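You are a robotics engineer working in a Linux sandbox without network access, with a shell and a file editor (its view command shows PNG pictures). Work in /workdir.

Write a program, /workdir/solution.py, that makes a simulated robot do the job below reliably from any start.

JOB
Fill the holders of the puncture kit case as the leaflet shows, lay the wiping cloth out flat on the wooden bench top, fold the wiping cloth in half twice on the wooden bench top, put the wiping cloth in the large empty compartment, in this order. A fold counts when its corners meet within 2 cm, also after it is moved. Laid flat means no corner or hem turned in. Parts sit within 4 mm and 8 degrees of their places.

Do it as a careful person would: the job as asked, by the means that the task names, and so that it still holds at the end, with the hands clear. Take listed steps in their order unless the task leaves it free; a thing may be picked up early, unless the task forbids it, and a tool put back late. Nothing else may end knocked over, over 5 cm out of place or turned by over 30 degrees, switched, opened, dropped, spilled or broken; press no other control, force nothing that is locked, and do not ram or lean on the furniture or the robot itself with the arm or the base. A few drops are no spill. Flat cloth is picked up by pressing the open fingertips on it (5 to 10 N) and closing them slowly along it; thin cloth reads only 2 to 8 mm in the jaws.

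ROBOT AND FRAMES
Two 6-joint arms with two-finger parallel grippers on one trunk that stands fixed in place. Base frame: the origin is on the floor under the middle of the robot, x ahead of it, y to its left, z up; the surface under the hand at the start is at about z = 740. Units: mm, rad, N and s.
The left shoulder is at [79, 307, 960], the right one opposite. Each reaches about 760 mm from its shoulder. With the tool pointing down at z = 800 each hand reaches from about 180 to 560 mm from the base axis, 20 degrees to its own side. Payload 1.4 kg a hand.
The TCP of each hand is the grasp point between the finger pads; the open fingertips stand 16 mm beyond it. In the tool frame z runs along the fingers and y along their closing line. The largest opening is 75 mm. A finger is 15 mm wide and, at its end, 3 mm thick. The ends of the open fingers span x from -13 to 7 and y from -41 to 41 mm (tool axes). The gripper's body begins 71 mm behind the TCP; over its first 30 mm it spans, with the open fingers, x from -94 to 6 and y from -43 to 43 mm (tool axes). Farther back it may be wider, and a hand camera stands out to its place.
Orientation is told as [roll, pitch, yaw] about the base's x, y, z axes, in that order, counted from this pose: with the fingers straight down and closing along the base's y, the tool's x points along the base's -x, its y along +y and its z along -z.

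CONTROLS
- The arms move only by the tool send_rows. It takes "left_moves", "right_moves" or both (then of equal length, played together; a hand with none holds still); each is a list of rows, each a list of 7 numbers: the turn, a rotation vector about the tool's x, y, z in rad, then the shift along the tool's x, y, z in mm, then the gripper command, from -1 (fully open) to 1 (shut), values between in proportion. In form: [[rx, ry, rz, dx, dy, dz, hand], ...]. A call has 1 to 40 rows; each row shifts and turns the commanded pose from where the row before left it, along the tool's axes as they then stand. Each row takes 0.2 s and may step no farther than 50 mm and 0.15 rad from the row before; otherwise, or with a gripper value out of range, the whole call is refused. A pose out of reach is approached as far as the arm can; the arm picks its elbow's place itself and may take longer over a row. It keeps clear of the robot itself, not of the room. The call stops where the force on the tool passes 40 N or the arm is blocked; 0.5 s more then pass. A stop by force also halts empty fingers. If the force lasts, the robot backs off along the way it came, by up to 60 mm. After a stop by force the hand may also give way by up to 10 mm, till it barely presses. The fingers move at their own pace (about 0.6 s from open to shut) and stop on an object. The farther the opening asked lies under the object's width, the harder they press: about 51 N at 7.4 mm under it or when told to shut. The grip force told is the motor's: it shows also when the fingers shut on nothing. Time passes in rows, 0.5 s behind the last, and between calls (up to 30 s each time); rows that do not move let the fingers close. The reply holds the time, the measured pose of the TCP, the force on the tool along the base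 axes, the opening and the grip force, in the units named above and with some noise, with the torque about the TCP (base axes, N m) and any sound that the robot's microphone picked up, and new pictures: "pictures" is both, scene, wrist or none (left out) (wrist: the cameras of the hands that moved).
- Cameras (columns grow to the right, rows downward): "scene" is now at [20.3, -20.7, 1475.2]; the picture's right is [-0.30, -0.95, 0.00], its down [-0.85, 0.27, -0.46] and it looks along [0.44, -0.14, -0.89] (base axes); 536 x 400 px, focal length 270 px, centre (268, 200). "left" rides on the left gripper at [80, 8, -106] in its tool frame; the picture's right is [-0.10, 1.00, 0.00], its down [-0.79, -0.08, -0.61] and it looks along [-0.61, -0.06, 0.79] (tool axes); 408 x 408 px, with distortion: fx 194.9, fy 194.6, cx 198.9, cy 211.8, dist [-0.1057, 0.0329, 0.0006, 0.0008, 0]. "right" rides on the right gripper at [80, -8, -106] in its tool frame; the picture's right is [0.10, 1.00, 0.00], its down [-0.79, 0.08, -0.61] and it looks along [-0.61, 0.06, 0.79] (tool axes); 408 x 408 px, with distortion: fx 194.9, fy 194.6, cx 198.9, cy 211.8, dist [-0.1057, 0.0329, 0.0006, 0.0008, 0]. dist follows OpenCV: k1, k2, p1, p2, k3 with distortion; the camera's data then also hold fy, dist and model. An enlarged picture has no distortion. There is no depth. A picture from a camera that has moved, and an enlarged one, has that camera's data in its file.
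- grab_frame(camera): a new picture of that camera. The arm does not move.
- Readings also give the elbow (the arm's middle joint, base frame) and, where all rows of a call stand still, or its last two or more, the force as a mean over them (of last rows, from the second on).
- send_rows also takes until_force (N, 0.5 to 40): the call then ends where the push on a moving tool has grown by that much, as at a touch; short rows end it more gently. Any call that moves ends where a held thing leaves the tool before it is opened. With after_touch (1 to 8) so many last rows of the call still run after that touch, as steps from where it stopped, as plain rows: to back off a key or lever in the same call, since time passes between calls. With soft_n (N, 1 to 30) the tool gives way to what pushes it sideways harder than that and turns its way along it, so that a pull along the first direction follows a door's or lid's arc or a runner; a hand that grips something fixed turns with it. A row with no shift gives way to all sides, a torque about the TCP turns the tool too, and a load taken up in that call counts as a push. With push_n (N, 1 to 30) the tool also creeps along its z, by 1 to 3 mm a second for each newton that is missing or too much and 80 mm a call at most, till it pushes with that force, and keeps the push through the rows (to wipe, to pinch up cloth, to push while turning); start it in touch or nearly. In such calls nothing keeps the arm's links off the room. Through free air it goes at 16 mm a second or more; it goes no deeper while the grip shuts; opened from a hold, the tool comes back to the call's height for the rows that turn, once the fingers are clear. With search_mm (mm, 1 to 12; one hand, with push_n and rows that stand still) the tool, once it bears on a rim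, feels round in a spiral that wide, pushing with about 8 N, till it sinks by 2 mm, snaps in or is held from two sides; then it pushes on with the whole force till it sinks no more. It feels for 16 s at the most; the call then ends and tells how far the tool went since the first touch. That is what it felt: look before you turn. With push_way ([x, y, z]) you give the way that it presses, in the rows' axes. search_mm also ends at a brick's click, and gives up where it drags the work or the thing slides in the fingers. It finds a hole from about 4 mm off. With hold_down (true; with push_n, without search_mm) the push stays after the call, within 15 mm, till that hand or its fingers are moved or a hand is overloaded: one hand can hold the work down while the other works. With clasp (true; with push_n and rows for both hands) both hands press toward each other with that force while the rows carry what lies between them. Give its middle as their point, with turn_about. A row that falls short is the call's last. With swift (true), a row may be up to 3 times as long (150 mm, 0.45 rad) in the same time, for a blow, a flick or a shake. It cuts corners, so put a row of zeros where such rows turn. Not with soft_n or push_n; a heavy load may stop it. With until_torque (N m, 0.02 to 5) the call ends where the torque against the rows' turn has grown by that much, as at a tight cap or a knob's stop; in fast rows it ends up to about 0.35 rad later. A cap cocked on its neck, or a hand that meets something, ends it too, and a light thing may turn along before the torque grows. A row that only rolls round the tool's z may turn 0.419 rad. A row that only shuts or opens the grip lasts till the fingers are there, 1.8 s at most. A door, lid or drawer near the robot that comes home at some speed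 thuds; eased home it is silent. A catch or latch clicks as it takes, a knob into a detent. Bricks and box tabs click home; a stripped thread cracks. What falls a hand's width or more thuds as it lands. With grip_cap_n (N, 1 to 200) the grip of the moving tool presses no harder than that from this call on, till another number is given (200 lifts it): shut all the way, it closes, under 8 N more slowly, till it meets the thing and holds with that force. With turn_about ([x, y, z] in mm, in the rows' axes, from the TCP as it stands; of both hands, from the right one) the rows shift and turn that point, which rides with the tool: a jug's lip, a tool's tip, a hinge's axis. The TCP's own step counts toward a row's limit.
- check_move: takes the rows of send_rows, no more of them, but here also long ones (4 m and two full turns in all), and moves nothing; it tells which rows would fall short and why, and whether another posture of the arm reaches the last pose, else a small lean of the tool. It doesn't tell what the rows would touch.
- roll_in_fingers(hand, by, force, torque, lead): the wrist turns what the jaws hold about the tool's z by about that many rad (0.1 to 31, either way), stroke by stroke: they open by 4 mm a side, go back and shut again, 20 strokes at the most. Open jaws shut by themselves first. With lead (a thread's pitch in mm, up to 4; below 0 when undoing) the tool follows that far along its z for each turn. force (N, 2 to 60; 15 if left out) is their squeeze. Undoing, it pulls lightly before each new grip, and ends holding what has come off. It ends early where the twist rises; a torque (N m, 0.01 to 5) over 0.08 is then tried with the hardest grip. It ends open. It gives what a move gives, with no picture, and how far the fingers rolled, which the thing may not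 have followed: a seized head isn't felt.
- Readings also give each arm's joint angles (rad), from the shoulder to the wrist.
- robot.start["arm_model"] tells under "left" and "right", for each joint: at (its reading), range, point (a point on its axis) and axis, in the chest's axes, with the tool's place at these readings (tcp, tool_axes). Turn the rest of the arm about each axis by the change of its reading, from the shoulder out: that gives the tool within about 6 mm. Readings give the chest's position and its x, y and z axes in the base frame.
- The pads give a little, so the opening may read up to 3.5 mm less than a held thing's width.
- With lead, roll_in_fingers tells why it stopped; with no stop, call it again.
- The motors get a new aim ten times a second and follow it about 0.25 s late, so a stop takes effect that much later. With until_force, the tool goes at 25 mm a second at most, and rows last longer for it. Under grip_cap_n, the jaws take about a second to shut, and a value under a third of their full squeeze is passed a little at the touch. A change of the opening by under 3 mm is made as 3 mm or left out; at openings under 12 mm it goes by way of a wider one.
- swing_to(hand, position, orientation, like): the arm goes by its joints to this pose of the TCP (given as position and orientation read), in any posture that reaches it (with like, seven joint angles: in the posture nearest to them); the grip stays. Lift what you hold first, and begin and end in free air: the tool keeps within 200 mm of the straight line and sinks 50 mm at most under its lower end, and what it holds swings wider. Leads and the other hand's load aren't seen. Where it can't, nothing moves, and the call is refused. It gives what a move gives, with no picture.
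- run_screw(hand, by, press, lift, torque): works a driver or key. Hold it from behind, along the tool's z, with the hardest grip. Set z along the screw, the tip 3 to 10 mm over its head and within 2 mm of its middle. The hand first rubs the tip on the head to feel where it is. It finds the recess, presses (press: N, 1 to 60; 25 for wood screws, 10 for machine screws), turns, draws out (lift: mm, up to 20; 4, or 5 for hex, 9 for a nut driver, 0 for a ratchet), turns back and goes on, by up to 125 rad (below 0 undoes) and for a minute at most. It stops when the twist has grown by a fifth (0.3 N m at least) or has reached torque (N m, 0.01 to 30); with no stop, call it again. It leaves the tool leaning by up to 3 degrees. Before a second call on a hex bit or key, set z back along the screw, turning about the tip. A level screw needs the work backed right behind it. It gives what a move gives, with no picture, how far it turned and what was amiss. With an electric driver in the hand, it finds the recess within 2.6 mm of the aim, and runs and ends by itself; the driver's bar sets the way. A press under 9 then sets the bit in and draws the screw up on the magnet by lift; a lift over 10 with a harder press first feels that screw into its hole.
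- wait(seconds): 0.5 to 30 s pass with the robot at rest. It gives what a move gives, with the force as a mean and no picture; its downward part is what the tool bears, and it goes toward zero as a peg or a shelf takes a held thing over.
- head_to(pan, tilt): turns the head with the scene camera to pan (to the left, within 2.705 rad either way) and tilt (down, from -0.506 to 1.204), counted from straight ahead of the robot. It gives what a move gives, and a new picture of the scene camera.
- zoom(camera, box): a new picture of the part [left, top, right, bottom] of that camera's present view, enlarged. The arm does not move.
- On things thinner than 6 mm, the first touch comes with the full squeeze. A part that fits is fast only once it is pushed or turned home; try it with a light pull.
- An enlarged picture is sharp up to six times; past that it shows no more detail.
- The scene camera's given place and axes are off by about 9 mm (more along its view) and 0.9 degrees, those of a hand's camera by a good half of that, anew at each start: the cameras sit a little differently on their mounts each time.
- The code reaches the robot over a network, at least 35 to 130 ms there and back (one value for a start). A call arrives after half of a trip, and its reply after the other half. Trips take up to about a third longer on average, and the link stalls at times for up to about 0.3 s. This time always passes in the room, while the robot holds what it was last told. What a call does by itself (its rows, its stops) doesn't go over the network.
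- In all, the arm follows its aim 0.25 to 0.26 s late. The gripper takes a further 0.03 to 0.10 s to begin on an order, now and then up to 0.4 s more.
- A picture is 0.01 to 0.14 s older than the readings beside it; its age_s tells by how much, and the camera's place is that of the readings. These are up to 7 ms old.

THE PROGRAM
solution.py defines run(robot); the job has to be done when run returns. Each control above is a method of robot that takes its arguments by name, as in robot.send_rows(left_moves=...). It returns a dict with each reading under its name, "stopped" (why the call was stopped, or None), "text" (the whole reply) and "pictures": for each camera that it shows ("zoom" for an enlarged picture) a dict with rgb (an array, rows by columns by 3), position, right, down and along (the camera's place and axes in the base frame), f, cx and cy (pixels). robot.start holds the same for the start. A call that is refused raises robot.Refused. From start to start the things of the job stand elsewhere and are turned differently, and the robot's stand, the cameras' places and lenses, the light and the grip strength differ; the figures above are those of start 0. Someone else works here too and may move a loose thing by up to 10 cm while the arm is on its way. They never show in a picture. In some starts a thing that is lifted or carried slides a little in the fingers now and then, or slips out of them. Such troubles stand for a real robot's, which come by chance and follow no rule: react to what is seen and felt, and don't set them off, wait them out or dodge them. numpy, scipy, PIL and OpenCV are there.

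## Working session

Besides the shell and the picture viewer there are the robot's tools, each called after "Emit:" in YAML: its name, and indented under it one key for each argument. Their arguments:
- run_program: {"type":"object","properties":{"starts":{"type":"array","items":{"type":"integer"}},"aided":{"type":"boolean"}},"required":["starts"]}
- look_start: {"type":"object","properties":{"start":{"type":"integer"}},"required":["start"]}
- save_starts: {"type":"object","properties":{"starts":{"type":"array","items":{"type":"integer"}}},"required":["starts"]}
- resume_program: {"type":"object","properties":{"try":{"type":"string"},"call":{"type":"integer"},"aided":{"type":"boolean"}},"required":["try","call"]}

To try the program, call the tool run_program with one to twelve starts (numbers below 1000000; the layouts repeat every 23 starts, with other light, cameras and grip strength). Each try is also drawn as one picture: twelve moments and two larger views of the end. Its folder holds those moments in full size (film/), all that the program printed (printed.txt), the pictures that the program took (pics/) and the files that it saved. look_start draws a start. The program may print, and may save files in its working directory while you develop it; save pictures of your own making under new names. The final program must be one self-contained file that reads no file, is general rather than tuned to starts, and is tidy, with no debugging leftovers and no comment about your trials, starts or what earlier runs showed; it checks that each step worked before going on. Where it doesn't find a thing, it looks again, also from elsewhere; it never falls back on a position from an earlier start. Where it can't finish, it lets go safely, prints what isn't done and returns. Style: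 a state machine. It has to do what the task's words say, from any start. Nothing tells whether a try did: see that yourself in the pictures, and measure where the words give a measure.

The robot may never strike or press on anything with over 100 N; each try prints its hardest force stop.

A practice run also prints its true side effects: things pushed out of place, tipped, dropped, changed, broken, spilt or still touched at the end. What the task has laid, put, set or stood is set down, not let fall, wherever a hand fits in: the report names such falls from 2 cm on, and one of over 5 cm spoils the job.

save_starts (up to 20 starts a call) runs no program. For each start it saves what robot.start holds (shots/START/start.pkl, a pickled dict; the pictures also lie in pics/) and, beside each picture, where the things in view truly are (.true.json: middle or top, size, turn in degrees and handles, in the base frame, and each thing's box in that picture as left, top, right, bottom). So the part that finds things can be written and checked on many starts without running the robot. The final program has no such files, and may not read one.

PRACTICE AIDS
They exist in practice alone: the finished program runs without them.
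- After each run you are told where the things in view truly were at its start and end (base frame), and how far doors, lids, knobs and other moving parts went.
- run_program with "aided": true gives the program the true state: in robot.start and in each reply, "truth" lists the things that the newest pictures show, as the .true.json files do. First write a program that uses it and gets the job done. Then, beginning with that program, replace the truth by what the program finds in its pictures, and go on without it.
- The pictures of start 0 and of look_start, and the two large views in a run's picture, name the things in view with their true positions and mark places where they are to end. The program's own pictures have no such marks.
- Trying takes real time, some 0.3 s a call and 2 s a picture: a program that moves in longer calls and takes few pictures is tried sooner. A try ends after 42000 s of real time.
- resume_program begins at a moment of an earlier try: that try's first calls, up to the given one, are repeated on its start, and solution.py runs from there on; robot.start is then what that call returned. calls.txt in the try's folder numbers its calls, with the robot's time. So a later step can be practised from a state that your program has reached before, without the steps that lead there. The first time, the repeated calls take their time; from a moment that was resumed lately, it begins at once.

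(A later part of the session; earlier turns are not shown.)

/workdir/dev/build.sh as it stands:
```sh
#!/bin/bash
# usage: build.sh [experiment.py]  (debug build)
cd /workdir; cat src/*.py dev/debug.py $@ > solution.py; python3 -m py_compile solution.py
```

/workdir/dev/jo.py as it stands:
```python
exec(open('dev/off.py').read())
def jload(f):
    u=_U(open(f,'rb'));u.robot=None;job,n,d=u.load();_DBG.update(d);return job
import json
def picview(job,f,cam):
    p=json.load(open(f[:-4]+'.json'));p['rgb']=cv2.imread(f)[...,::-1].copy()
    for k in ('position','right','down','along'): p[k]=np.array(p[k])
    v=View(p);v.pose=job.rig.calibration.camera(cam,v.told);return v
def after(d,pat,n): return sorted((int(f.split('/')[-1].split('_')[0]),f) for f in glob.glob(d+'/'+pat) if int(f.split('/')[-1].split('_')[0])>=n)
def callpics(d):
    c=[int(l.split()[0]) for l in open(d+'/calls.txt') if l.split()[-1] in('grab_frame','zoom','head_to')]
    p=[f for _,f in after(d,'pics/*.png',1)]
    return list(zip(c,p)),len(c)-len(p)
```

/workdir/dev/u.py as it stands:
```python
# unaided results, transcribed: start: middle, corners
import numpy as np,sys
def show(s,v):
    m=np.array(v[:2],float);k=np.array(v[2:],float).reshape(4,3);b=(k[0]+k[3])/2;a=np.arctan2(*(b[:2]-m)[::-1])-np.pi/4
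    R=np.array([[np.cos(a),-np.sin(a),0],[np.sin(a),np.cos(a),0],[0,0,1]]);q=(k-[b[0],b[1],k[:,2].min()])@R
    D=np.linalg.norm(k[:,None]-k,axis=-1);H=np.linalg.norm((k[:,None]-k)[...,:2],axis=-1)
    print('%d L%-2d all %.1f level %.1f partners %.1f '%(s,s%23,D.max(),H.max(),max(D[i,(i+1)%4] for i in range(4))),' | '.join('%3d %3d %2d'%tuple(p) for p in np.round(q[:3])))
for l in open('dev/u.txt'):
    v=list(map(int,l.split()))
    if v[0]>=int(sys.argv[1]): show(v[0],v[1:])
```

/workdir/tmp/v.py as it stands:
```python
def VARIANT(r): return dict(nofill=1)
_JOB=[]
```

```bash
cd /workdir && python3 dev/u.py 0 | grep -E "L11 |L14 |L2  |L12 "; ls runs/144_start264/pics | grep png | tail -50 | tr '\n' ' '; ls dev
```

```text
140 L2  all 22.6 level 20.2 partners 15.8   -5   5  3 |  -2  -6 11 |   4 -14 13
149 L11 all 14.0 level 13.9 partners 14.0    0   2  2 |  -7  -8  8 |   5   0  6
150 L12 all 15.6 level 8.6 partners 15.6   -3   3  2 |  -5  -1 11 |   3   1 15
152 L14 all 18.0 level 5.4 partners 18.0    0   1  2 |  -4   1 15 |   0  -2 18
163 L2  all 21.9 level 18.4 partners 18.6   -1   1  2 | -15   8 12 |  -7  -4 14
172 L11 all 27.7 level 27.2 partners 27.7   -8   2  0 |   9   4 10 |   1  24  5
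186 L2  all 15.4 level 9.0 partners 15.4   -1  -1  2 |   2   2 12 |   8  -3 13
195 L11 all 10.2 level 4.0 partners 10.2    0   2  2 |  -1   1  9 |   2  -1 10
196 L12 all 15.3 level 8.1 partners 15.3    0   2  2 |  -5  -3 11 |   3  -1 15
198 L14 all 20.0 level 5.1 partners 20.0    0   1  1 |  -4   0 15 |   1  -1 20
218 L11 all 14.9 level 7.6 partners 14.9    0   1  1 |  -2   6 12 |   4   3 14
219 L12 all 10.1 level 5.4 partners 10.0    0   0  3 |   0  -2 10 |   0  -5  9
221 L14 all 20.7 level 19.1 partners 20.7    1  -1  2 | -14  -4 10 |   5   0 18
209 L2  all 13.9 level 7.1 partners 13.9   -1   1  2 |   2   0 10 |   6  -1 13
244 L14 all 21.0 level 8.6 partners 21.0    0   0  2 |  -6  -5 15 |   1  -6 20
241 L11 all 23.2 level 23.0 partners 23.2   -6  10  2 |  -5 -13  5 |   3  -1  9
267 L14 all 15.6 level 7.1 partners 15.6   -1  -1  2 |   1   5 14 |   5   2 15
232 L2  all 17.9 level 16.2 partners 16.3   -7   4  2 |   0   3 11 |   7   0 13
264 L11 all 23.0 level 21.2 partners 23.0   -4   6  3 |   4 -14 12 |  -4  -2  6
529_left.png 530_right.png 547_scene.png 548_scene.png 549_zoom.png 553_left.png 554_right.png 563_scene.png 564_scene.png 565_zoom.png 569_left.png 570_right.png 579_scene.png 580_scene.png 581_zoom.png 584_right.png 591_scene.png 592_scene.png 593_zoom.png 594_scene.png 595_scene.png 596_zoom.png 600_left.png 601_right.png 615_scene.png 616_scene.png 617_zoom.png 618_scene.png 619_scene.png 620_zoom.png 623_right.png 629_scene.png 630_scene.png 631_zoom.png 633_right.png 635_scene.png 636_scene.png 637_zoom.png 640_right.png 649_zoom.png 655_right.png 657_right.png 665_right.png 667_zoom.png 668_scene.png 669_scene.png 670_zoom.png 671_zoom.png 672_zoom.png 674_zoom.png armfit.py
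armfit2.py
armfit3.py
arms.py
ba.py
base0.py
build.sh
c.sh
casefit.py
corners.py
debug.py
deck.py
e1.py
e10.py
e11.py
e2.py
e3.py
e4.py
e5.py
e6.py
e7.py
e8.py
e9.py
embed.py
f.py
f.sh
f2.py
fake.py
fing.py
fits.py
fl.py
g.py
h0.py
h1.py
h2.py
h3.py
j.sh
jo.py
k.py
k0.py
kc.py
l.sh
lib.py
lint.py
m.sh
mont.py
montage.py
off.py
p.sh
p1.py
p1f.py
p2.py
p3.py
p4.py
p5.py
p6.py
p7.py
p8.py
p9.py
pic.py
pl.py
pr.py
release.py
seats.py
seats.txt
seg.py
shape.py
st.py
sub.py
sub2.py
sw.py
t.py
tops.py
tw.sh
u.py
u.txt
ue.py
uf.py
um.py
us.py
wrap.py
x.py
xp.py
y.py
```

```bash
cd /workdir && cat dev/us.py | head -30; cat dev/um.py | head -30
```

```text
# unaided runs: every look of the spreading
exec(open('dev/jo.py').read())
rows=[];S=int(sys.argv[1])
def mask(im): return largest(cloth_mask(cv2.GaussianBlur(im[...,::-1].astype(np.float32),(0,0),.8),np.ones(im.shape[:2],bool),1.0))
for d in sys.argv[2:]:
    cp,dd=callpics(d);calls=[l.split() for l in open(d+'/calls.txt')];K={int(c[0]):c[-1] for c in calls}
    waits=[c for c in K if K[c]=='wait']
    z=[(c,p) for c,p in cp if 'zoom' in p and c<waits[-2] and K.get(c-2)=='head_to' and K.get(c+1)!='zoom' and c>100][:-1]
    ims=[]
    for n,f in z[-7:]:
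        im=cv2.imread(f);m=mask(im);y,x=np.nonzero(m);c=np.array([x.min()+x.max(),y.min()+y.max()])/2;r=max(np.ptp(x),np.ptp(y))*.53
        s=S/2/r;a=cv2.warpAffine(im,np.array([[s,0,S/2-s*c[0]],[0,s,S/2-s*c[1]]]),(S,S),flags=cv2.INTER_AREA)
        cv2.putText(a,d[-3:]+' %d'%n,(2,14),0,.45,(0,0,0));ims.append(a)
    rows.append(ims);print(d,len(z))
n=max(map(len,rows))
cv2.imwrite('tmp/m.png',np.vstack([np.hstack(r+[0*r[0]]*(n-len(r))) for r in rows]))
# unaided runs: flat, strip, packet, final zooms
exec(open('dev/jo.py').read())
ims=[];S=300
def stages(d):
    cp,dd=callpics(d);K={int(l.split()[0]):l.split()[-1] for l in open(d+'/calls.txt')}
    waits=[c for c in K if K[c]=='wait'];heads=[c for c in K if K[c]=='head_to'];z=[(c,p) for c,p in cp if 'zoom' in p]
    return [p for c,p in z if c<waits[-2]][-1],[p for c,p in z if c<waits[-1]][-1],[p for c,p in z if c>waits[-1]][0],[p for c,p in z if c<heads[-1]][-1]
if __name__=='__main__':
  for d in sys.argv[1:]:
    for f in stages(d):
        im=cv2.imread(f);m=largest(cloth_mask(cv2.GaussianBlur(im[...,::-1].astype(np.float32),(0,0),.8),np.ones(im.shape[:2],bool),1.0))
        y,x=np.nonzero(m);c=np.array([x.min()+x.max(),y.min()+y.max()])/2;r=max(np.ptp(x),np.ptp(y))*.56
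        s=S/2/r;ims.append(cv2.warpAffine(im,np.array([[s,0,S/2-s*c[0]],[0,s,S/2-s*c[1]]]),(S,S),flags=cv2.INTER_CUBIC))
        cv2.putText(ims[-1],d[-3:],(2,14),0,.5,(0,0,0))
  cv2.imwrite('tmp/m.png',np.vstack([np.hstack(ims[i:i+4]) for i in range(0,len(ims),4)]))
```

```bash
cd /workdir && ls -d runs/*start{149,172,195,218,241,264}; python3 dev/us.py 225 runs/*start{195,218,241,264} && cp tmp/m.png tmp/m1.png && python3 dev/um.py runs/*start{195,218,241,264}
```

```text
runs/103_start149
runs/118_start172
runs/119_start172
runs/120_start172
runs/123_start172
runs/124_start172
runs/125_start172
runs/136_start172
runs/137_start195
runs/139_start218
runs/140_start172
runs/142_start241
runs/144_start264
runs/137_start195 6
runs/139_start218 5
runs/142_start241 6
runs/144_start264 12
```

View /workdir/tmp/m1.png

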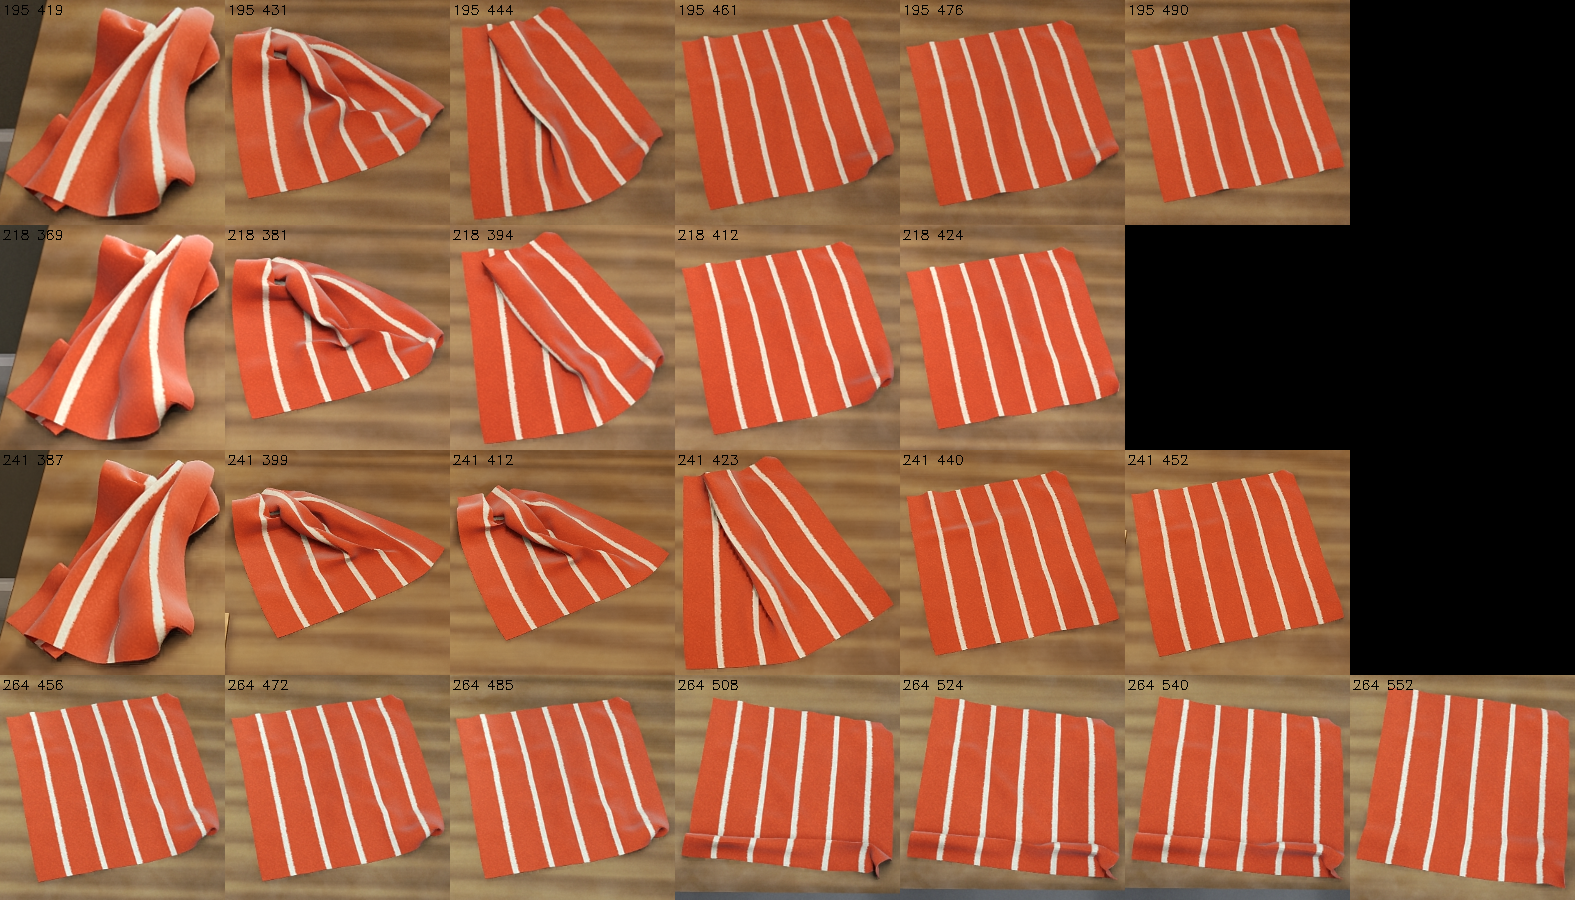

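View /workdir/tmp/m.png

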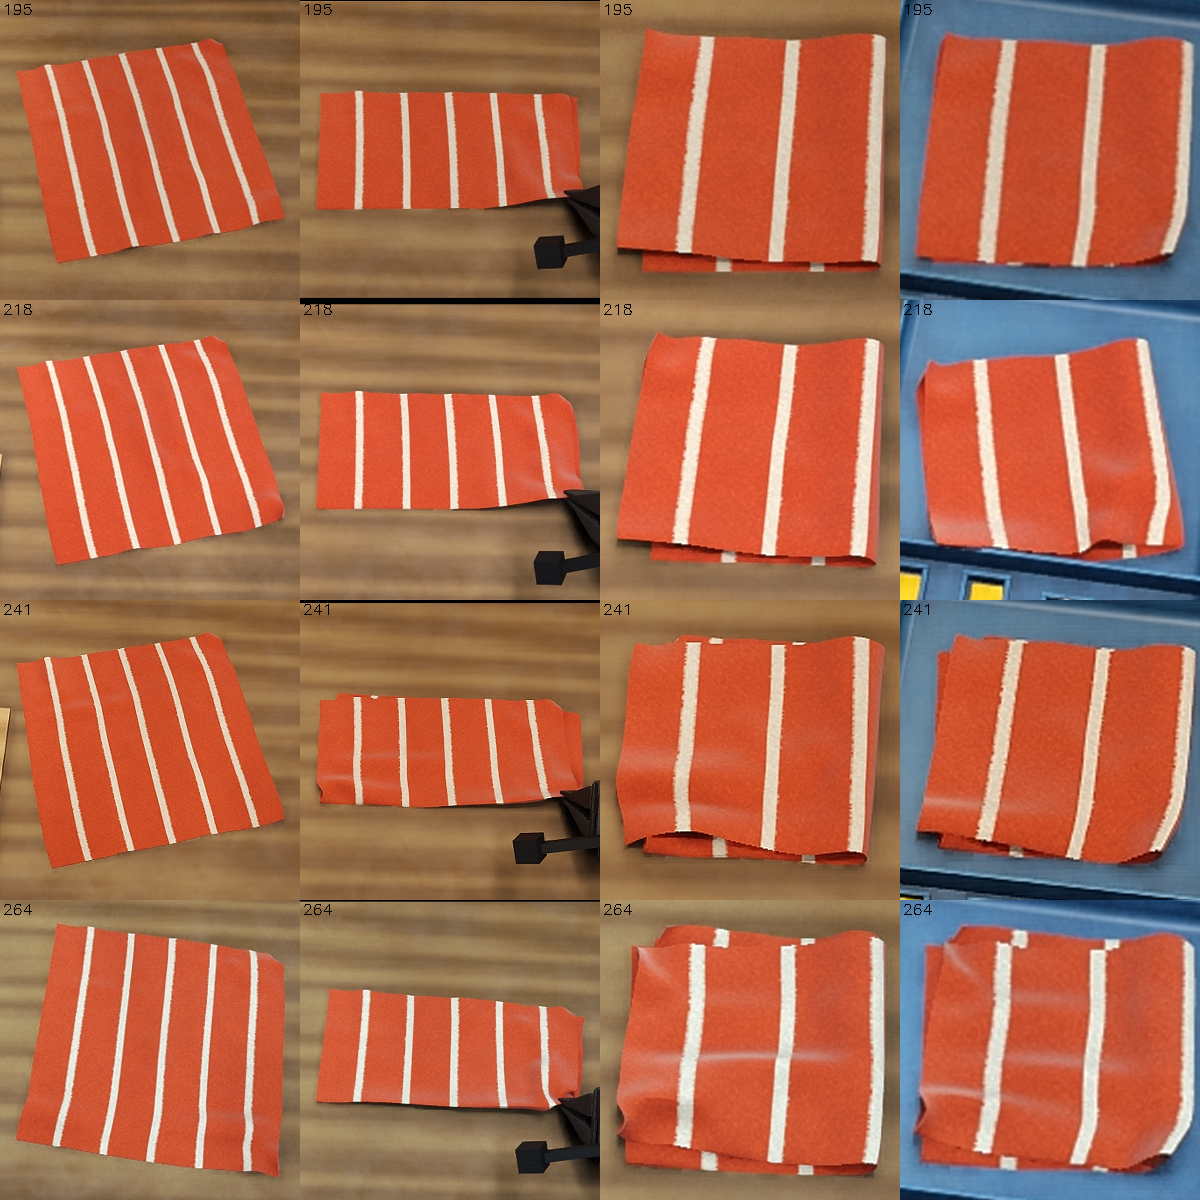

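```bash
cd /workdir && ls -lt tmp/*.py | awk '{print $5,$7,$8,$9}' | head -70; grep -l -i "iron\|ear\b\|hook" tmp/x*.py dev/*.py 2>/dev/null; cat dev/j.sh
```

```text
145807 4 13:31 tmp/solution_144.py
1472 4 13:31 tmp/o5.py
1155 4 13:30 tmp/o4.py
46 4 13:19 tmp/v.py
906 4 13:19 tmp/x20.py
918 4 13:18 tmp/o3.py
998 4 13:18 tmp/o.py
1422 4 13:17 tmp/o2.py
144965 4 12:13 tmp/solution_141.py
144932 4 11:27 tmp/solution_139.py
144932 4 10:28 tmp/solution_137.py
142297 4 07:57 tmp/solution_128.py
608 4 06:21 tmp/ov2.py
694 4 06:20 tmp/ov.py
140989 4 05:52 tmp/solution_121.py
839 4 05:36 tmp/t.py
140989 4 03:58 tmp/solution_117.py
509 4 02:29 tmp/ed.py
139547 4 01:57 tmp/solution_103.py
571 4 00:56 tmp/c2.py
359 4 00:45 tmp/t2.py
1174 4 00:44 tmp/c5.py
765 4 00:30 tmp/c4.py
551 4 00:22 tmp/c3.py
691 4 00:21 tmp/c1.py
834 3 22:43 tmp/x10.py
633 3 22:43 tmp/t9.py
1157 3 21:26 tmp/t8.py
232 3 21:17 tmp/t7.py
806 3 16:22 tmp/t6.py
654 3 16:20 tmp/cl.py
1391 3 15:28 tmp/cm2.py
381 3 15:27 tmp/cm.py
40 3 15:07 tmp/t5.py
785 3 15:04 tmp/pm3.py
902 3 15:03 tmp/pm2.py
1819 3 14:59 tmp/pm.py
598 3 14:30 tmp/p.py
633 3 13:22 tmp/t3.py
931 3 13:13 tmp/x.py
443 3 12:50 tmp/h.py
599 3 12:42 tmp/x1.py
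388 3 11:27 tmp/g.py
1946 3 10:39 tmp/x4.py
2431 3 10:21 tmp/x3.py
1675 3 10:18 tmp/x2.py
833 3 09:12 tmp/e.py
29713 3 08:59 tmp/st.py
7188 3 08:04 tmp/s.py
955 3 07:38 tmp/a.py
8043 3 06:41 tmp/old87.py
4709 3 06:41 tmp/old85.py
1226 3 06:40 tmp/f1.py
287 3 05:33 tmp/q.py
458 3 05:22 tmp/e9.py
462 3 04:33 tmp/b.py
dev/debug.py
dev/e4.py
dev/f.py
dev/fits.py
dev/h1.py
dev/kc.py
dev/lib.py
dev/p4.py
dev/p6.py
dev/p7.py
#!/bin/bash
# j.sh "variant dict args" [job pkl [experiment.py]]  : debug build of the whole job
cd /workdir; echo "def VARIANT(r): return dict($1)" > tmp/v.py
echo "_JOB=[]" >> tmp/v.py; for f in $2; do echo "_JOB.append('$(base64 -w0 $f)')" >> tmp/v.py; done
dev/build.sh tmp/v.py dev/e11.py $3
```

```bash
cd /workdir && sed -n 1,196p src/87_clothwork.py
```

```text
# The second fold's half circle: the turn, the rise, the slack in mm, and how far the fingers lean over the cloth.
SWING = ((0, 0.2, 0, 0), (0.3, 0.4, 6, 0), (0.9, 0.5, 10, 0), (1.57, 0.52, 11, 0.1), (2.1, 0.48, 10, 0.3),
         (2.53, 0.4, 7, 0.5), (2.83, 0.3, 4, 0.7), (3.02, 0.18, 2, 0.8), (3.1, 0.1, 0, 0.9), (np.pi, 0.02, 0, 0.9))


class ClothWork:
    """Spreads, folds and stows the cloth, on the free strip of bench beside the parts board."""

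    def __init__(self, rig, board):
        self.rig, self.hands, self.board = rig, ClothHands(rig), board
        self.y = min(0.0, apply(board, rectangle(BOARD_HALF))[:, 1].min() - CLOTH_SIDE / 2 - 35)
        self.begin(0)

    def begin(self, sense):
        """Start over. The cloth is best laid out from its near hem, or with a sense of -1 from its far one."""
        self.lays = self.stretches = self.strokes = self.pulls = 0
        self.sense = sense
        self.curl = 0.0  # how much length the corner that comes to lie on top has lost to a curl
        self.turned = 0.0  # how far the hand that holds the first crease has turned since it took it
        self.crease = -EY  # which way the second crease faces

    def point(self, x, aside, height):
        return np.array([x, self.y + aside, BENCH_Z + height])

    def look(self):
        self.rig.park(*(hand for hand in HANDS if not self.hands.holds(hand)))
        for pan, tilt in HEAD_POSES:
            covered = spot_cloth(self.rig.turn_head(pan, tilt))
            if covered is not None:
                cloth = ClothMap(self.rig.zoom_on(covered[::5], 75), covered.mean(0))
                if cloth.area > 8000:
                    trace_cloth(cloth)
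                    return cloth
        raise Setback("the cloth was not found")

    def off_board(self, points):
        """How far points are from the parts board."""
        return outside(self.board, BOARD_HALF, points).min()

    # Spreading

    def spread(self):
        """One step toward a flat cloth; True once it is flat."""
        cloth = self.look()
        if cloth.unevenness < 1.25 + 0.2 * self.strokes + 0.08 * self.lays and self.off_board(cloth.outline) > 0:
            return True
        opened = cloth.area / CLOTH_SIDE ** 2
        hems = sorted((hem for hem in cloth.hems() if hem.flaws < 4.5),
                      key=lambda h: h.flaws + (0.15 + 0.4 * self.sense) * h.outward[0] + 1.5 * h.outward[1] ** 4)[:3]
        trace("hems", [(round(h.flaws, 1), round(h.outward[0], 1)) for h in hems])
        if not (self._drag(cloth) or opened < 0.9 and self._fetch(cloth) or opened > 0.5 and self._stretch(cloth)
                or opened > 0.75 and self._smooth(cloth)
                or (opened > 0.7 or self.lays < 3 * self.pulls + 3)
                and any(self._lay(cloth, hem, opened < 0.7) for hem in hems)):
            self._pull(cloth)
        return False

    def _fetch(self, cloth):
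        """Draw the cloth toward the robot by the middle of its near side."""
        side = cloth.side_facing(-EX)
        start = at_height(cloth.hold_near(side.middle, side.outward, 24, 20), BENCH_Z)
        return start[0] > 340 and self.hands.stroke(cloth, np.linspace(start, self.point(265, -20, 0), 6))

    def _stretch(self, cloth):
        """Draw the left and the right side apart where a pleat between them is deepest; False if there is none."""
        left, right = cloth.side_facing(EY).points[::-1], cloth.side_facing(-EY).points
        options = []
        for *shares, inset in ((0.88, 0.88, 20), (0.55, 0.88, 20), (0.88, 0.55, 20), (0.5, 0.5, 20), (0, 0, 10)):
            a, b = (at_height(cloth.hold_near(side[int(share * len(side))], EX, 0, inset), BENCH_Z)
                    for side, share in zip((left, right), shares))
            lack = np.hypot(CLOTH_SIDE - 2 * inset, CLOTH_SIDE * (shares[0] - shares[1])) - np.linalg.norm(a - b)
            leftward = np.clip(self.y + 110 - a[1], 0, lack)
            options.append((lack, [a, a + unit(a - b) * (leftward + 6)], [b, b + unit(b - a) * (lack - leftward + 6)]))
        trace("CLOTH stretch", [int(p[0]) for p in options])
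        self.stretches += 1
        return self.stretches < 6 and any(self.hands.stroke(cloth, *paths) for lack, *paths
                                          in sorted(options, key=itemgetter(0), reverse=True) if 12 < lack < 150)

    def _smooth(self, cloth):
        """Draw the cloth away from its most uneven side, which then trails flat."""
        def roughness(k):
            before, side, after = (cloth.sides[(k + step) % 4] for step in (-1, 0, 1))
            drawn_in = CLOTH_SIDE - min(before.length, after.length)
            return side.sag + drawn_in + 10 * self.sense * side.outward[0] - 6 * side.turns.sum()

        side = cloth.sides[max(range(4), key=roughness) - 2]
        way = side.outward * min(75, self.off_board(side.points + side.outward * 75) + 70)
        way[0] = max(way[0], min(205 - cloth.outline[:, 0].min(), 0))
        start = side.middle - side.outward * 35
        trace("CLOTH smooth", way)
        self.strokes += 1
        return self.strokes < 4 and self.hands.stroke(cloth, [start, start + way])

    def _drag(self, cloth):
        """Slide the heap sideways past the board by its near right corner, so that the near hem trails straight."""
        inner = cloth.points[(cloth.depth[cloth.mask] > 24) & (outside(self.board, BOARD_HALF, cloth.points) > 30)]
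        beyond = apply(self.board, rectangle(BOARD_HALF))[:, 0].max() + 75
        if not len(inner) or cloth.outline[:, 1].max() < self.y + 175 or cloth.outline[:, 0].min() < beyond - 150:
            return False
        start = at_height(inner[(inner @ level(-0.7 * np.pi)).argmax()], BENCH_Z)
        path = np.linspace(start, self.point(min(start[0], 580), -135, 0), 9)
        path[2:, 0] = np.maximum(path[2:, 0], min(beyond, start[0] + 80))
        return start[1] > path[-1, 1] + 30 and self.hands.stroke(cloth, path, sight=70)

    def _pull(self, cloth):
        """Drag the cloth by one corner, so that a hem trails straight behind it."""
        way = level(np.pi * (0.25 if self.sense < 0 and self.pulls % 2 == 0 else -0.75))
        around = 50 if cloth.area < 0.3 * CLOTH_SIDE ** 2 else 16
        self.sense, self.strokes, self.pulls = 0, 0, self.pulls + 1
        for corner in sorted(cloth.corners, key=lambda k: -cloth.outline[k] @ way - 25 * min(cloth.turns[k], 1.4)):
            tip = cloth.outline[corner]
            outward = unit(tip - cloth.points[np.linalg.norm(cloth.points - tip, axis=1) < 45].mean(0))
            place = cloth.hold_near(tip, outward, 24, around)
            place[2] += (BOARD_TOP - BENCH_Z) * (self.off_board(place) < 12)
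            plans = []
            for hand in HANDS:
                trail = self._trailing(hand, place)
                grips = self.hands.plan({hand: place}, outward, 1.2, trail)
                if grips:
                    plans.append((grips[hand].cost + trail[-1][0][hand][1] / 100, grips, trail))
            if plans:
                _, grips, trail = min(plans, key=itemgetter(0))
                self.hands.pinch(cloth, grips)
                self.hands.carry(trail)
                self.hands.let_go(-EY, smooth=True)
                return
        raise Setback("no corner of the cloth is within reach")

    def _trailing(self, hand, start):
        """Stations that draw the cloth out behind a corner; where there is no run-up, it is first lifted back."""
        goal = self.point(370, -125, 0)
        goal[1] = max(goal[1], ARM_BASE[hand][1] - 540)
        path = [start + (goal - start) * share + EZ * height
                for share, height in ((0.15, 45), (0.5, 45), (1, 20), (1, 8))]
        if np.linalg.norm(goal - start) < 200:
            path[:1] = [goal + [40, 100, 200], goal + [60, 270, 280], goal + [40, 200, 120]]
        return [({hand: point}, 0.0) for point in path]

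    def _lay(self, cloth, hem, doubled):
        """Hang the cloth up by the ends of a hem and draw it out over the bench, if the hands can do that.

        A doubled cloth is pinched far from its edges, where the fingers take the top layer alone.
        """
        inset, depth, around = (50, 55, 45) if doubled else (19 if hem.flaws < 1.4 else 45, 32, 19)
        places, skews, span = {}, [], min(len(hem.points) + 20, CLOTH_SIDE)
        for hand in HANDS:
            corner, skew = hem.end_for(hand)
            outward = rot(EZ * skew) @ hem.outward
            on_hem = corner + rot(EZ * skew) @ unit(hem.middle - corner) * inset
            places[hand] = cloth.hold_near(on_hem, outward, depth, around)
            span -= abs(np.cross(places[hand] - corner, outward)[2]) + 2
            skews.append(skew)
        sense, apart = np.sign(hem.outward[0]), places["left"] - places["right"]
        trace("CLOTH lay", skews, span, np.linalg.norm(apart), hem.flaws)
        stations = self._draping(places, np.cross(unit(apart), EZ) * sense,
                                 CLOTH_SIDE - depth - 10, self.point(400 + (152 - depth) * sense, 0, 0), EX * sense,
                                 np.linalg.norm(apart) - span, 60, ((18, 24), (0, 6)))
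        if self.off_board(list(places.values())) < 30 or np.linalg.norm(places["left"] - places["right"]) < 120:
            return False
        grips = self.hands.plan(places, hem.outward, 0.0, [stations[2], stations[-2]], skews)
        if grips:
            self.lays, self.stretches, self.strokes, self.sense = self.lays + 1, 3, 0, sense
            self.hands.pinch(cloth, grips)
            self._drape(stations)
            self.hands.let_go(EX * sense, smooth=True)
        return bool(grips)

    @staticmethod
    def _draping(places, facing, length, end, onward, slack=2, slide=55, ending=((0, 8),)):
        """Stations that hang so long a cloth up from some places, turn it to face onward, and draw it out to an end."""
        start, turn = np.mean(list(places.values()), 0), wrap(heading(onward) - heading(facing))
        top = end - onward * (length + slide) + EZ * (length + 30)
        rising = [(start + EZ * length * 0.5, 0), (at_height((2 * start + top) / 3, top[2]), turn / 3), (top, turn)]
        slope = [(-length * rest - slide * lag, length * rest + 8)
                 for rest, lag in ((1, 0.85), (0.85, 0.4), (0.5, 0.15), (0.15, 0))]
        sinking = [(end + onward * ahead + EZ * height, turn) for ahead, height in (*slope, *ending)]
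        offsets = {hand: place - start - unit(place - start) * slack / 2 for hand, place in places.items()}
        return [({hand: middle + rot(EZ * turned) @ offset for hand, offset in offsets.items()}, turned)
                for middle, turned in rising + sinking]

    def _drape(self, stations):
        self.hands.carry(stations[:3])
        self.rig.robot.wait(seconds=1.0)
        trace_hang(self.rig)
        self.hands.carry(stations[3:])

    # Folding

    def fold_once(self):
        """Lift the cloth by the line that halves it, so that its halves hang together, and lay it down crease first.

        The right hand keeps hold of its end of the crease, where both layers are joined, for the second fold.
        """
        cloth, length = self.look(), CLOTH_SIDE / 2 - 18
```

```bash
cd /workdir && cat tmp/o4.py; echo ------; cat tmp/o5.py; echo -----; sed -n 232,330p src/87_clothwork.py
```

```text
exec(open('dev/um.py').read().split("if __name__")[0])
from types import SimpleNamespace as N
from multiprocessing import Pool
trace=lambda *a,**k:None
U={int(l.split()[0]):np.array(l.split()[1:],float) for l in open('dev/u.txt') if l[0].isdigit()}
def one(d):
    s0=int(d[-3:])
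    if s0 not in U: return
    cal=Calibration({h:np.eye(4) for h in HANDS});job=N(rig=N(calibration=cal))
    P=[f for _,f in after(d,'pics/*.png',1)];s=[i for i,f in enumerate(P) if 'zoom' in f][0]
    pv=lambda i:picview(job,P[i],'scene')
    rough=spot_case(pv(s-1));view=pv(s)
    fits=[fit_case(view,T,T,ANY_SLANT,(20,12,8,6)) for T in (rough,rough@pose(rot(EZ*np.pi),0))]
    T,info,share=fit_case_widely(view,max(fits,key=itemgetter(2))[0],0.01,ANY_SLANT);cal.move_case(T);cal.see_case('scene',view,T,info)
    out=[]
    for f in stages(d)[:3]:
        v=picview(job,f,'scene');v.hide([DECK]);c=spot_cloth(v);m=ClothMap(v,c.mean(0),220);m.view=None;out.append(m.__dict__)
    return s0,out,U[s0]
with Pool(8) as p: R=[r for r in p.map(one,sorted(glob.glob('runs/14[12]_*')+glob.glob('runs/13[789]_*'))) if r]
pickle.dump(R,open('tmp/strips.pkl','wb'));print(len(R))
------
exec(open('dev/off.py').read())
trace=lambda *a,**k:None
R=pickle.load(open('tmp/strips.pkl','rb'));rows=[];Q={}
def mk(d): m=ClothMap.__new__(ClothMap);m.__dict__.update(d);return m
for s,ms,v in R:
    m=v[:2];k=v[2:].reshape(4,3);b=(k[0]+k[3])/2;a=np.arctan2(*(b[:2]-m)[::-1])-np.pi/4
    q=(k-[b[0],b[1],k[:,2].min()])@rot(EZ*a);Q[s]=q
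    c=mk(ms[1]);B=c.box;along=unit(B[2]-B[1]);inward=np.cross(along,EZ)
    pts,g=c.grain;u=(pts-B[2])@along;w=(pts-B[2])@inward
    sl=lambda sel:np.degrees(np.angle(g[sel].sum()*np.exp(-4j*heading(along)))/4)
    rows.append((s,*(q[0]-q[3])[:2],*((q[1]+q[2])/2)[:2],(B[2]-B[3])@along,(B[2]-B[3])@inward,(B[1]-B[0])@inward,(B[2]-B[1])@along,sl(u>-140),sl((u<-140)&(w>-100)),c.depth_at(B[2]),c.depth_at(B[3]),np.linalg.norm(q[:,None]-q,axis=-1).max()))
A=np.array([r for r in rows if r[0] not in(228,221)])
def gap(q,t): q=q.copy();q[1:3,:2]+=t;return np.linalg.norm(q[:,None]-q,axis=-1).max()
y=(A[:,3]-A[:,4])/2;y2=(A[:,3]+A[:,4])/2;print(y.mean(),y.std(),y2.mean(),y2.std())
F={'far':A[:,8]-278,'far+':np.clip(A[:,8]-280,0,6),'shear':A[:,5],'dep2':A[:,11],'dep2+':np.clip(-A[:,11]-3,0,9)}
for n,f in F.items():
    X=np.c_[np.ones(len(A)),f];c=np.linalg.lstsq(X,y,rcond=None)[0];print(n,c.round(2),(y-X@c).std().round(2))
for c0 in (0,1,2,3):
  for k in (0,1,1.3):
    g=np.array([gap(Q[r[0]],np.array([-1,1])*(c0+k*f)) for r,f in zip(A,F['far+'])]);print(c0,k,(1/(1+np.exp((20-g)/1.5))).sum().round(2),np.sort(g)[-8:].round(1))
-----
        self.hands.let_go(-inward, 20)

    def _swinging(self, start, end):
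        """Stations on a half circle that leans over the open side, so that the free corners trail into place."""
        stations = []
        for turn, rise, slack, sway in SWING:
            outward = level(heading(start - end) + turn)
            way = (outward * np.cos(rise) + EZ * np.sin(rise)) * (np.linalg.norm(end - start) / 2 - slack)
            lean = outward * rise + np.cross(outward, EZ) * sway
            stations.append(({"right": (start + end) / 2 + way}, self.turned + turn, lean))
        return stations

    # Stowing

    @staticmethod
    def _compartment(case):
        """The middle of the compartment's floor, with its x axis pointing away from the robot."""
        return pose(rot(EZ * heading(case[:3, 0] * np.sign(case[0, 0]))), apply(case, [COMPARTMENT_X, 0, CASE_FLOOR]))

    def stow(self):
        """Draw the folded cloth by its closed corner over the case's wall and into the compartment."""
        cloth, hand, frame = self.look(), "right", self._compartment(self.rig.calibration.case())
        crease = cloth.side_facing(self.crease)
        facing = unit(crease.outward - crease.along)
        held = cloth.box[(cloth.box @ facing).argmax()] - facing * 25
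        off_wall = np.abs(apply(inverse(frame), np.linspace(held, held + facing * 38, 5))).max(1) - COMPARTMENT_HALF - 2
        if np.abs(off_wall).min() < 14:
            raise Setback("the case's wall leaves no room to take the cloth's corner")
        held[2] += CASE_FLOOR * (off_wall[0] < 0)
        stations = self._towing(hand, held, facing, frame)
        self.hands.take_edge(cloth, hand, held, -facing, stations)
        in_hand = crease.outward @ self.rig.at(hand)[:3, :3]
        try:
            trace_tow(self, stations)
            self.hands.carry(stations, 80)
            self.hands.carry([({hand: self._clearing(hand, frame) + EZ * 8}, stations[-1][1])], 50)
            trace_towed(self, 13)
        finally:
            self.crease = self.rig.at(hand)[:3, :3] @ in_hand
        self.hands.let_go(0 * EX, 30)

    @staticmethod
    def _towing(hand, start, facing, frame):
        """Stations on a curve over the wall. The hand turns with the trailing cloth, and at last onto the diagonal."""
        end, diagonal = apply(frame, [-48, -53, 0]), heading(frame[:3, 0]) - 0.75 * np.pi
        run = min(np.linalg.norm(end - start) / 2, 200)
        gate, bend = (end - level(diagonal + V.get("W", 0.17)) * run * share for share in (1, 1.3))
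        path = [(1 - t) ** 2 * start + 2 * t * (1 - t) * bend + t ** 2 * gate for t in np.linspace(0, 1, 61)]
        path += list(np.linspace(gate, end, 61)[1:])
        tail, stations = start - facing * 95, []
        for step, point in enumerate(path):
            tail = point - unit(point - tail) * 95
            yaw = np.interp(step, (70, 110), (heading(point - tail), diagonal - V.get("Y", 0.05)))
            height = min(np.interp(step, (0, 40, 60, 100, 120), (12, 25, 50, 45, 12)), 12 + run / 2)
            stations.append(({hand: point + EZ * height}, wrap(yaw - heading(facing))))
        return stations[10::10]

    def _clearing(self, hand, frame):
        """Where the held corner has to go on to, for the corners that trail behind it to come clear of the walls."""
        points = self._lying(self.rig.zoom_on(frame[:3, 3], 160), frame)
        if points is None:
            raise Setback("the cloth has not come into the compartment")
        held, last = apply(inverse(frame) @ self.rig.at(hand), TIPS) * [1, 1, 0], points[points.sum(1).argmax()]
        pull = np.interp(last.max() - COMPARTMENT_HALF, (-16, 4), (3, 25))
        trace("CLOTH clear %d %d; %d %d; %d" % (*held[:2], *last[:2], pull))
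        return apply(frame, np.maximum(held + unit(held - last) * pull, 22 - COMPARTMENT_HALF))

    @staticmethod
    def _lying(view, frame):
        """The points that the cloth covers in a view, in the compartment's frame; None if it does not reach in."""
        cloth = ClothMap(view, frame[:3, 3], 220, frame[2, 3] + 14)
        points = apply(inverse(frame), cloth.points) * [1, 1, 0]
        trace_lying(cloth, points)
        return points if (np.abs(points).max(1) < 70).sum() > 1500 else None

    def overhang(self, view, case):
        """How far the cloth still trails over the walls, or None if it is not in the compartment at all.

        Its leading corners may lean on the walls ahead of it.
        """
        points = self._lying(view, self._compartment(case))
        return None if points is None else max(points.max(), -points.min() - 25) - COMPARTMENT_HALF
```

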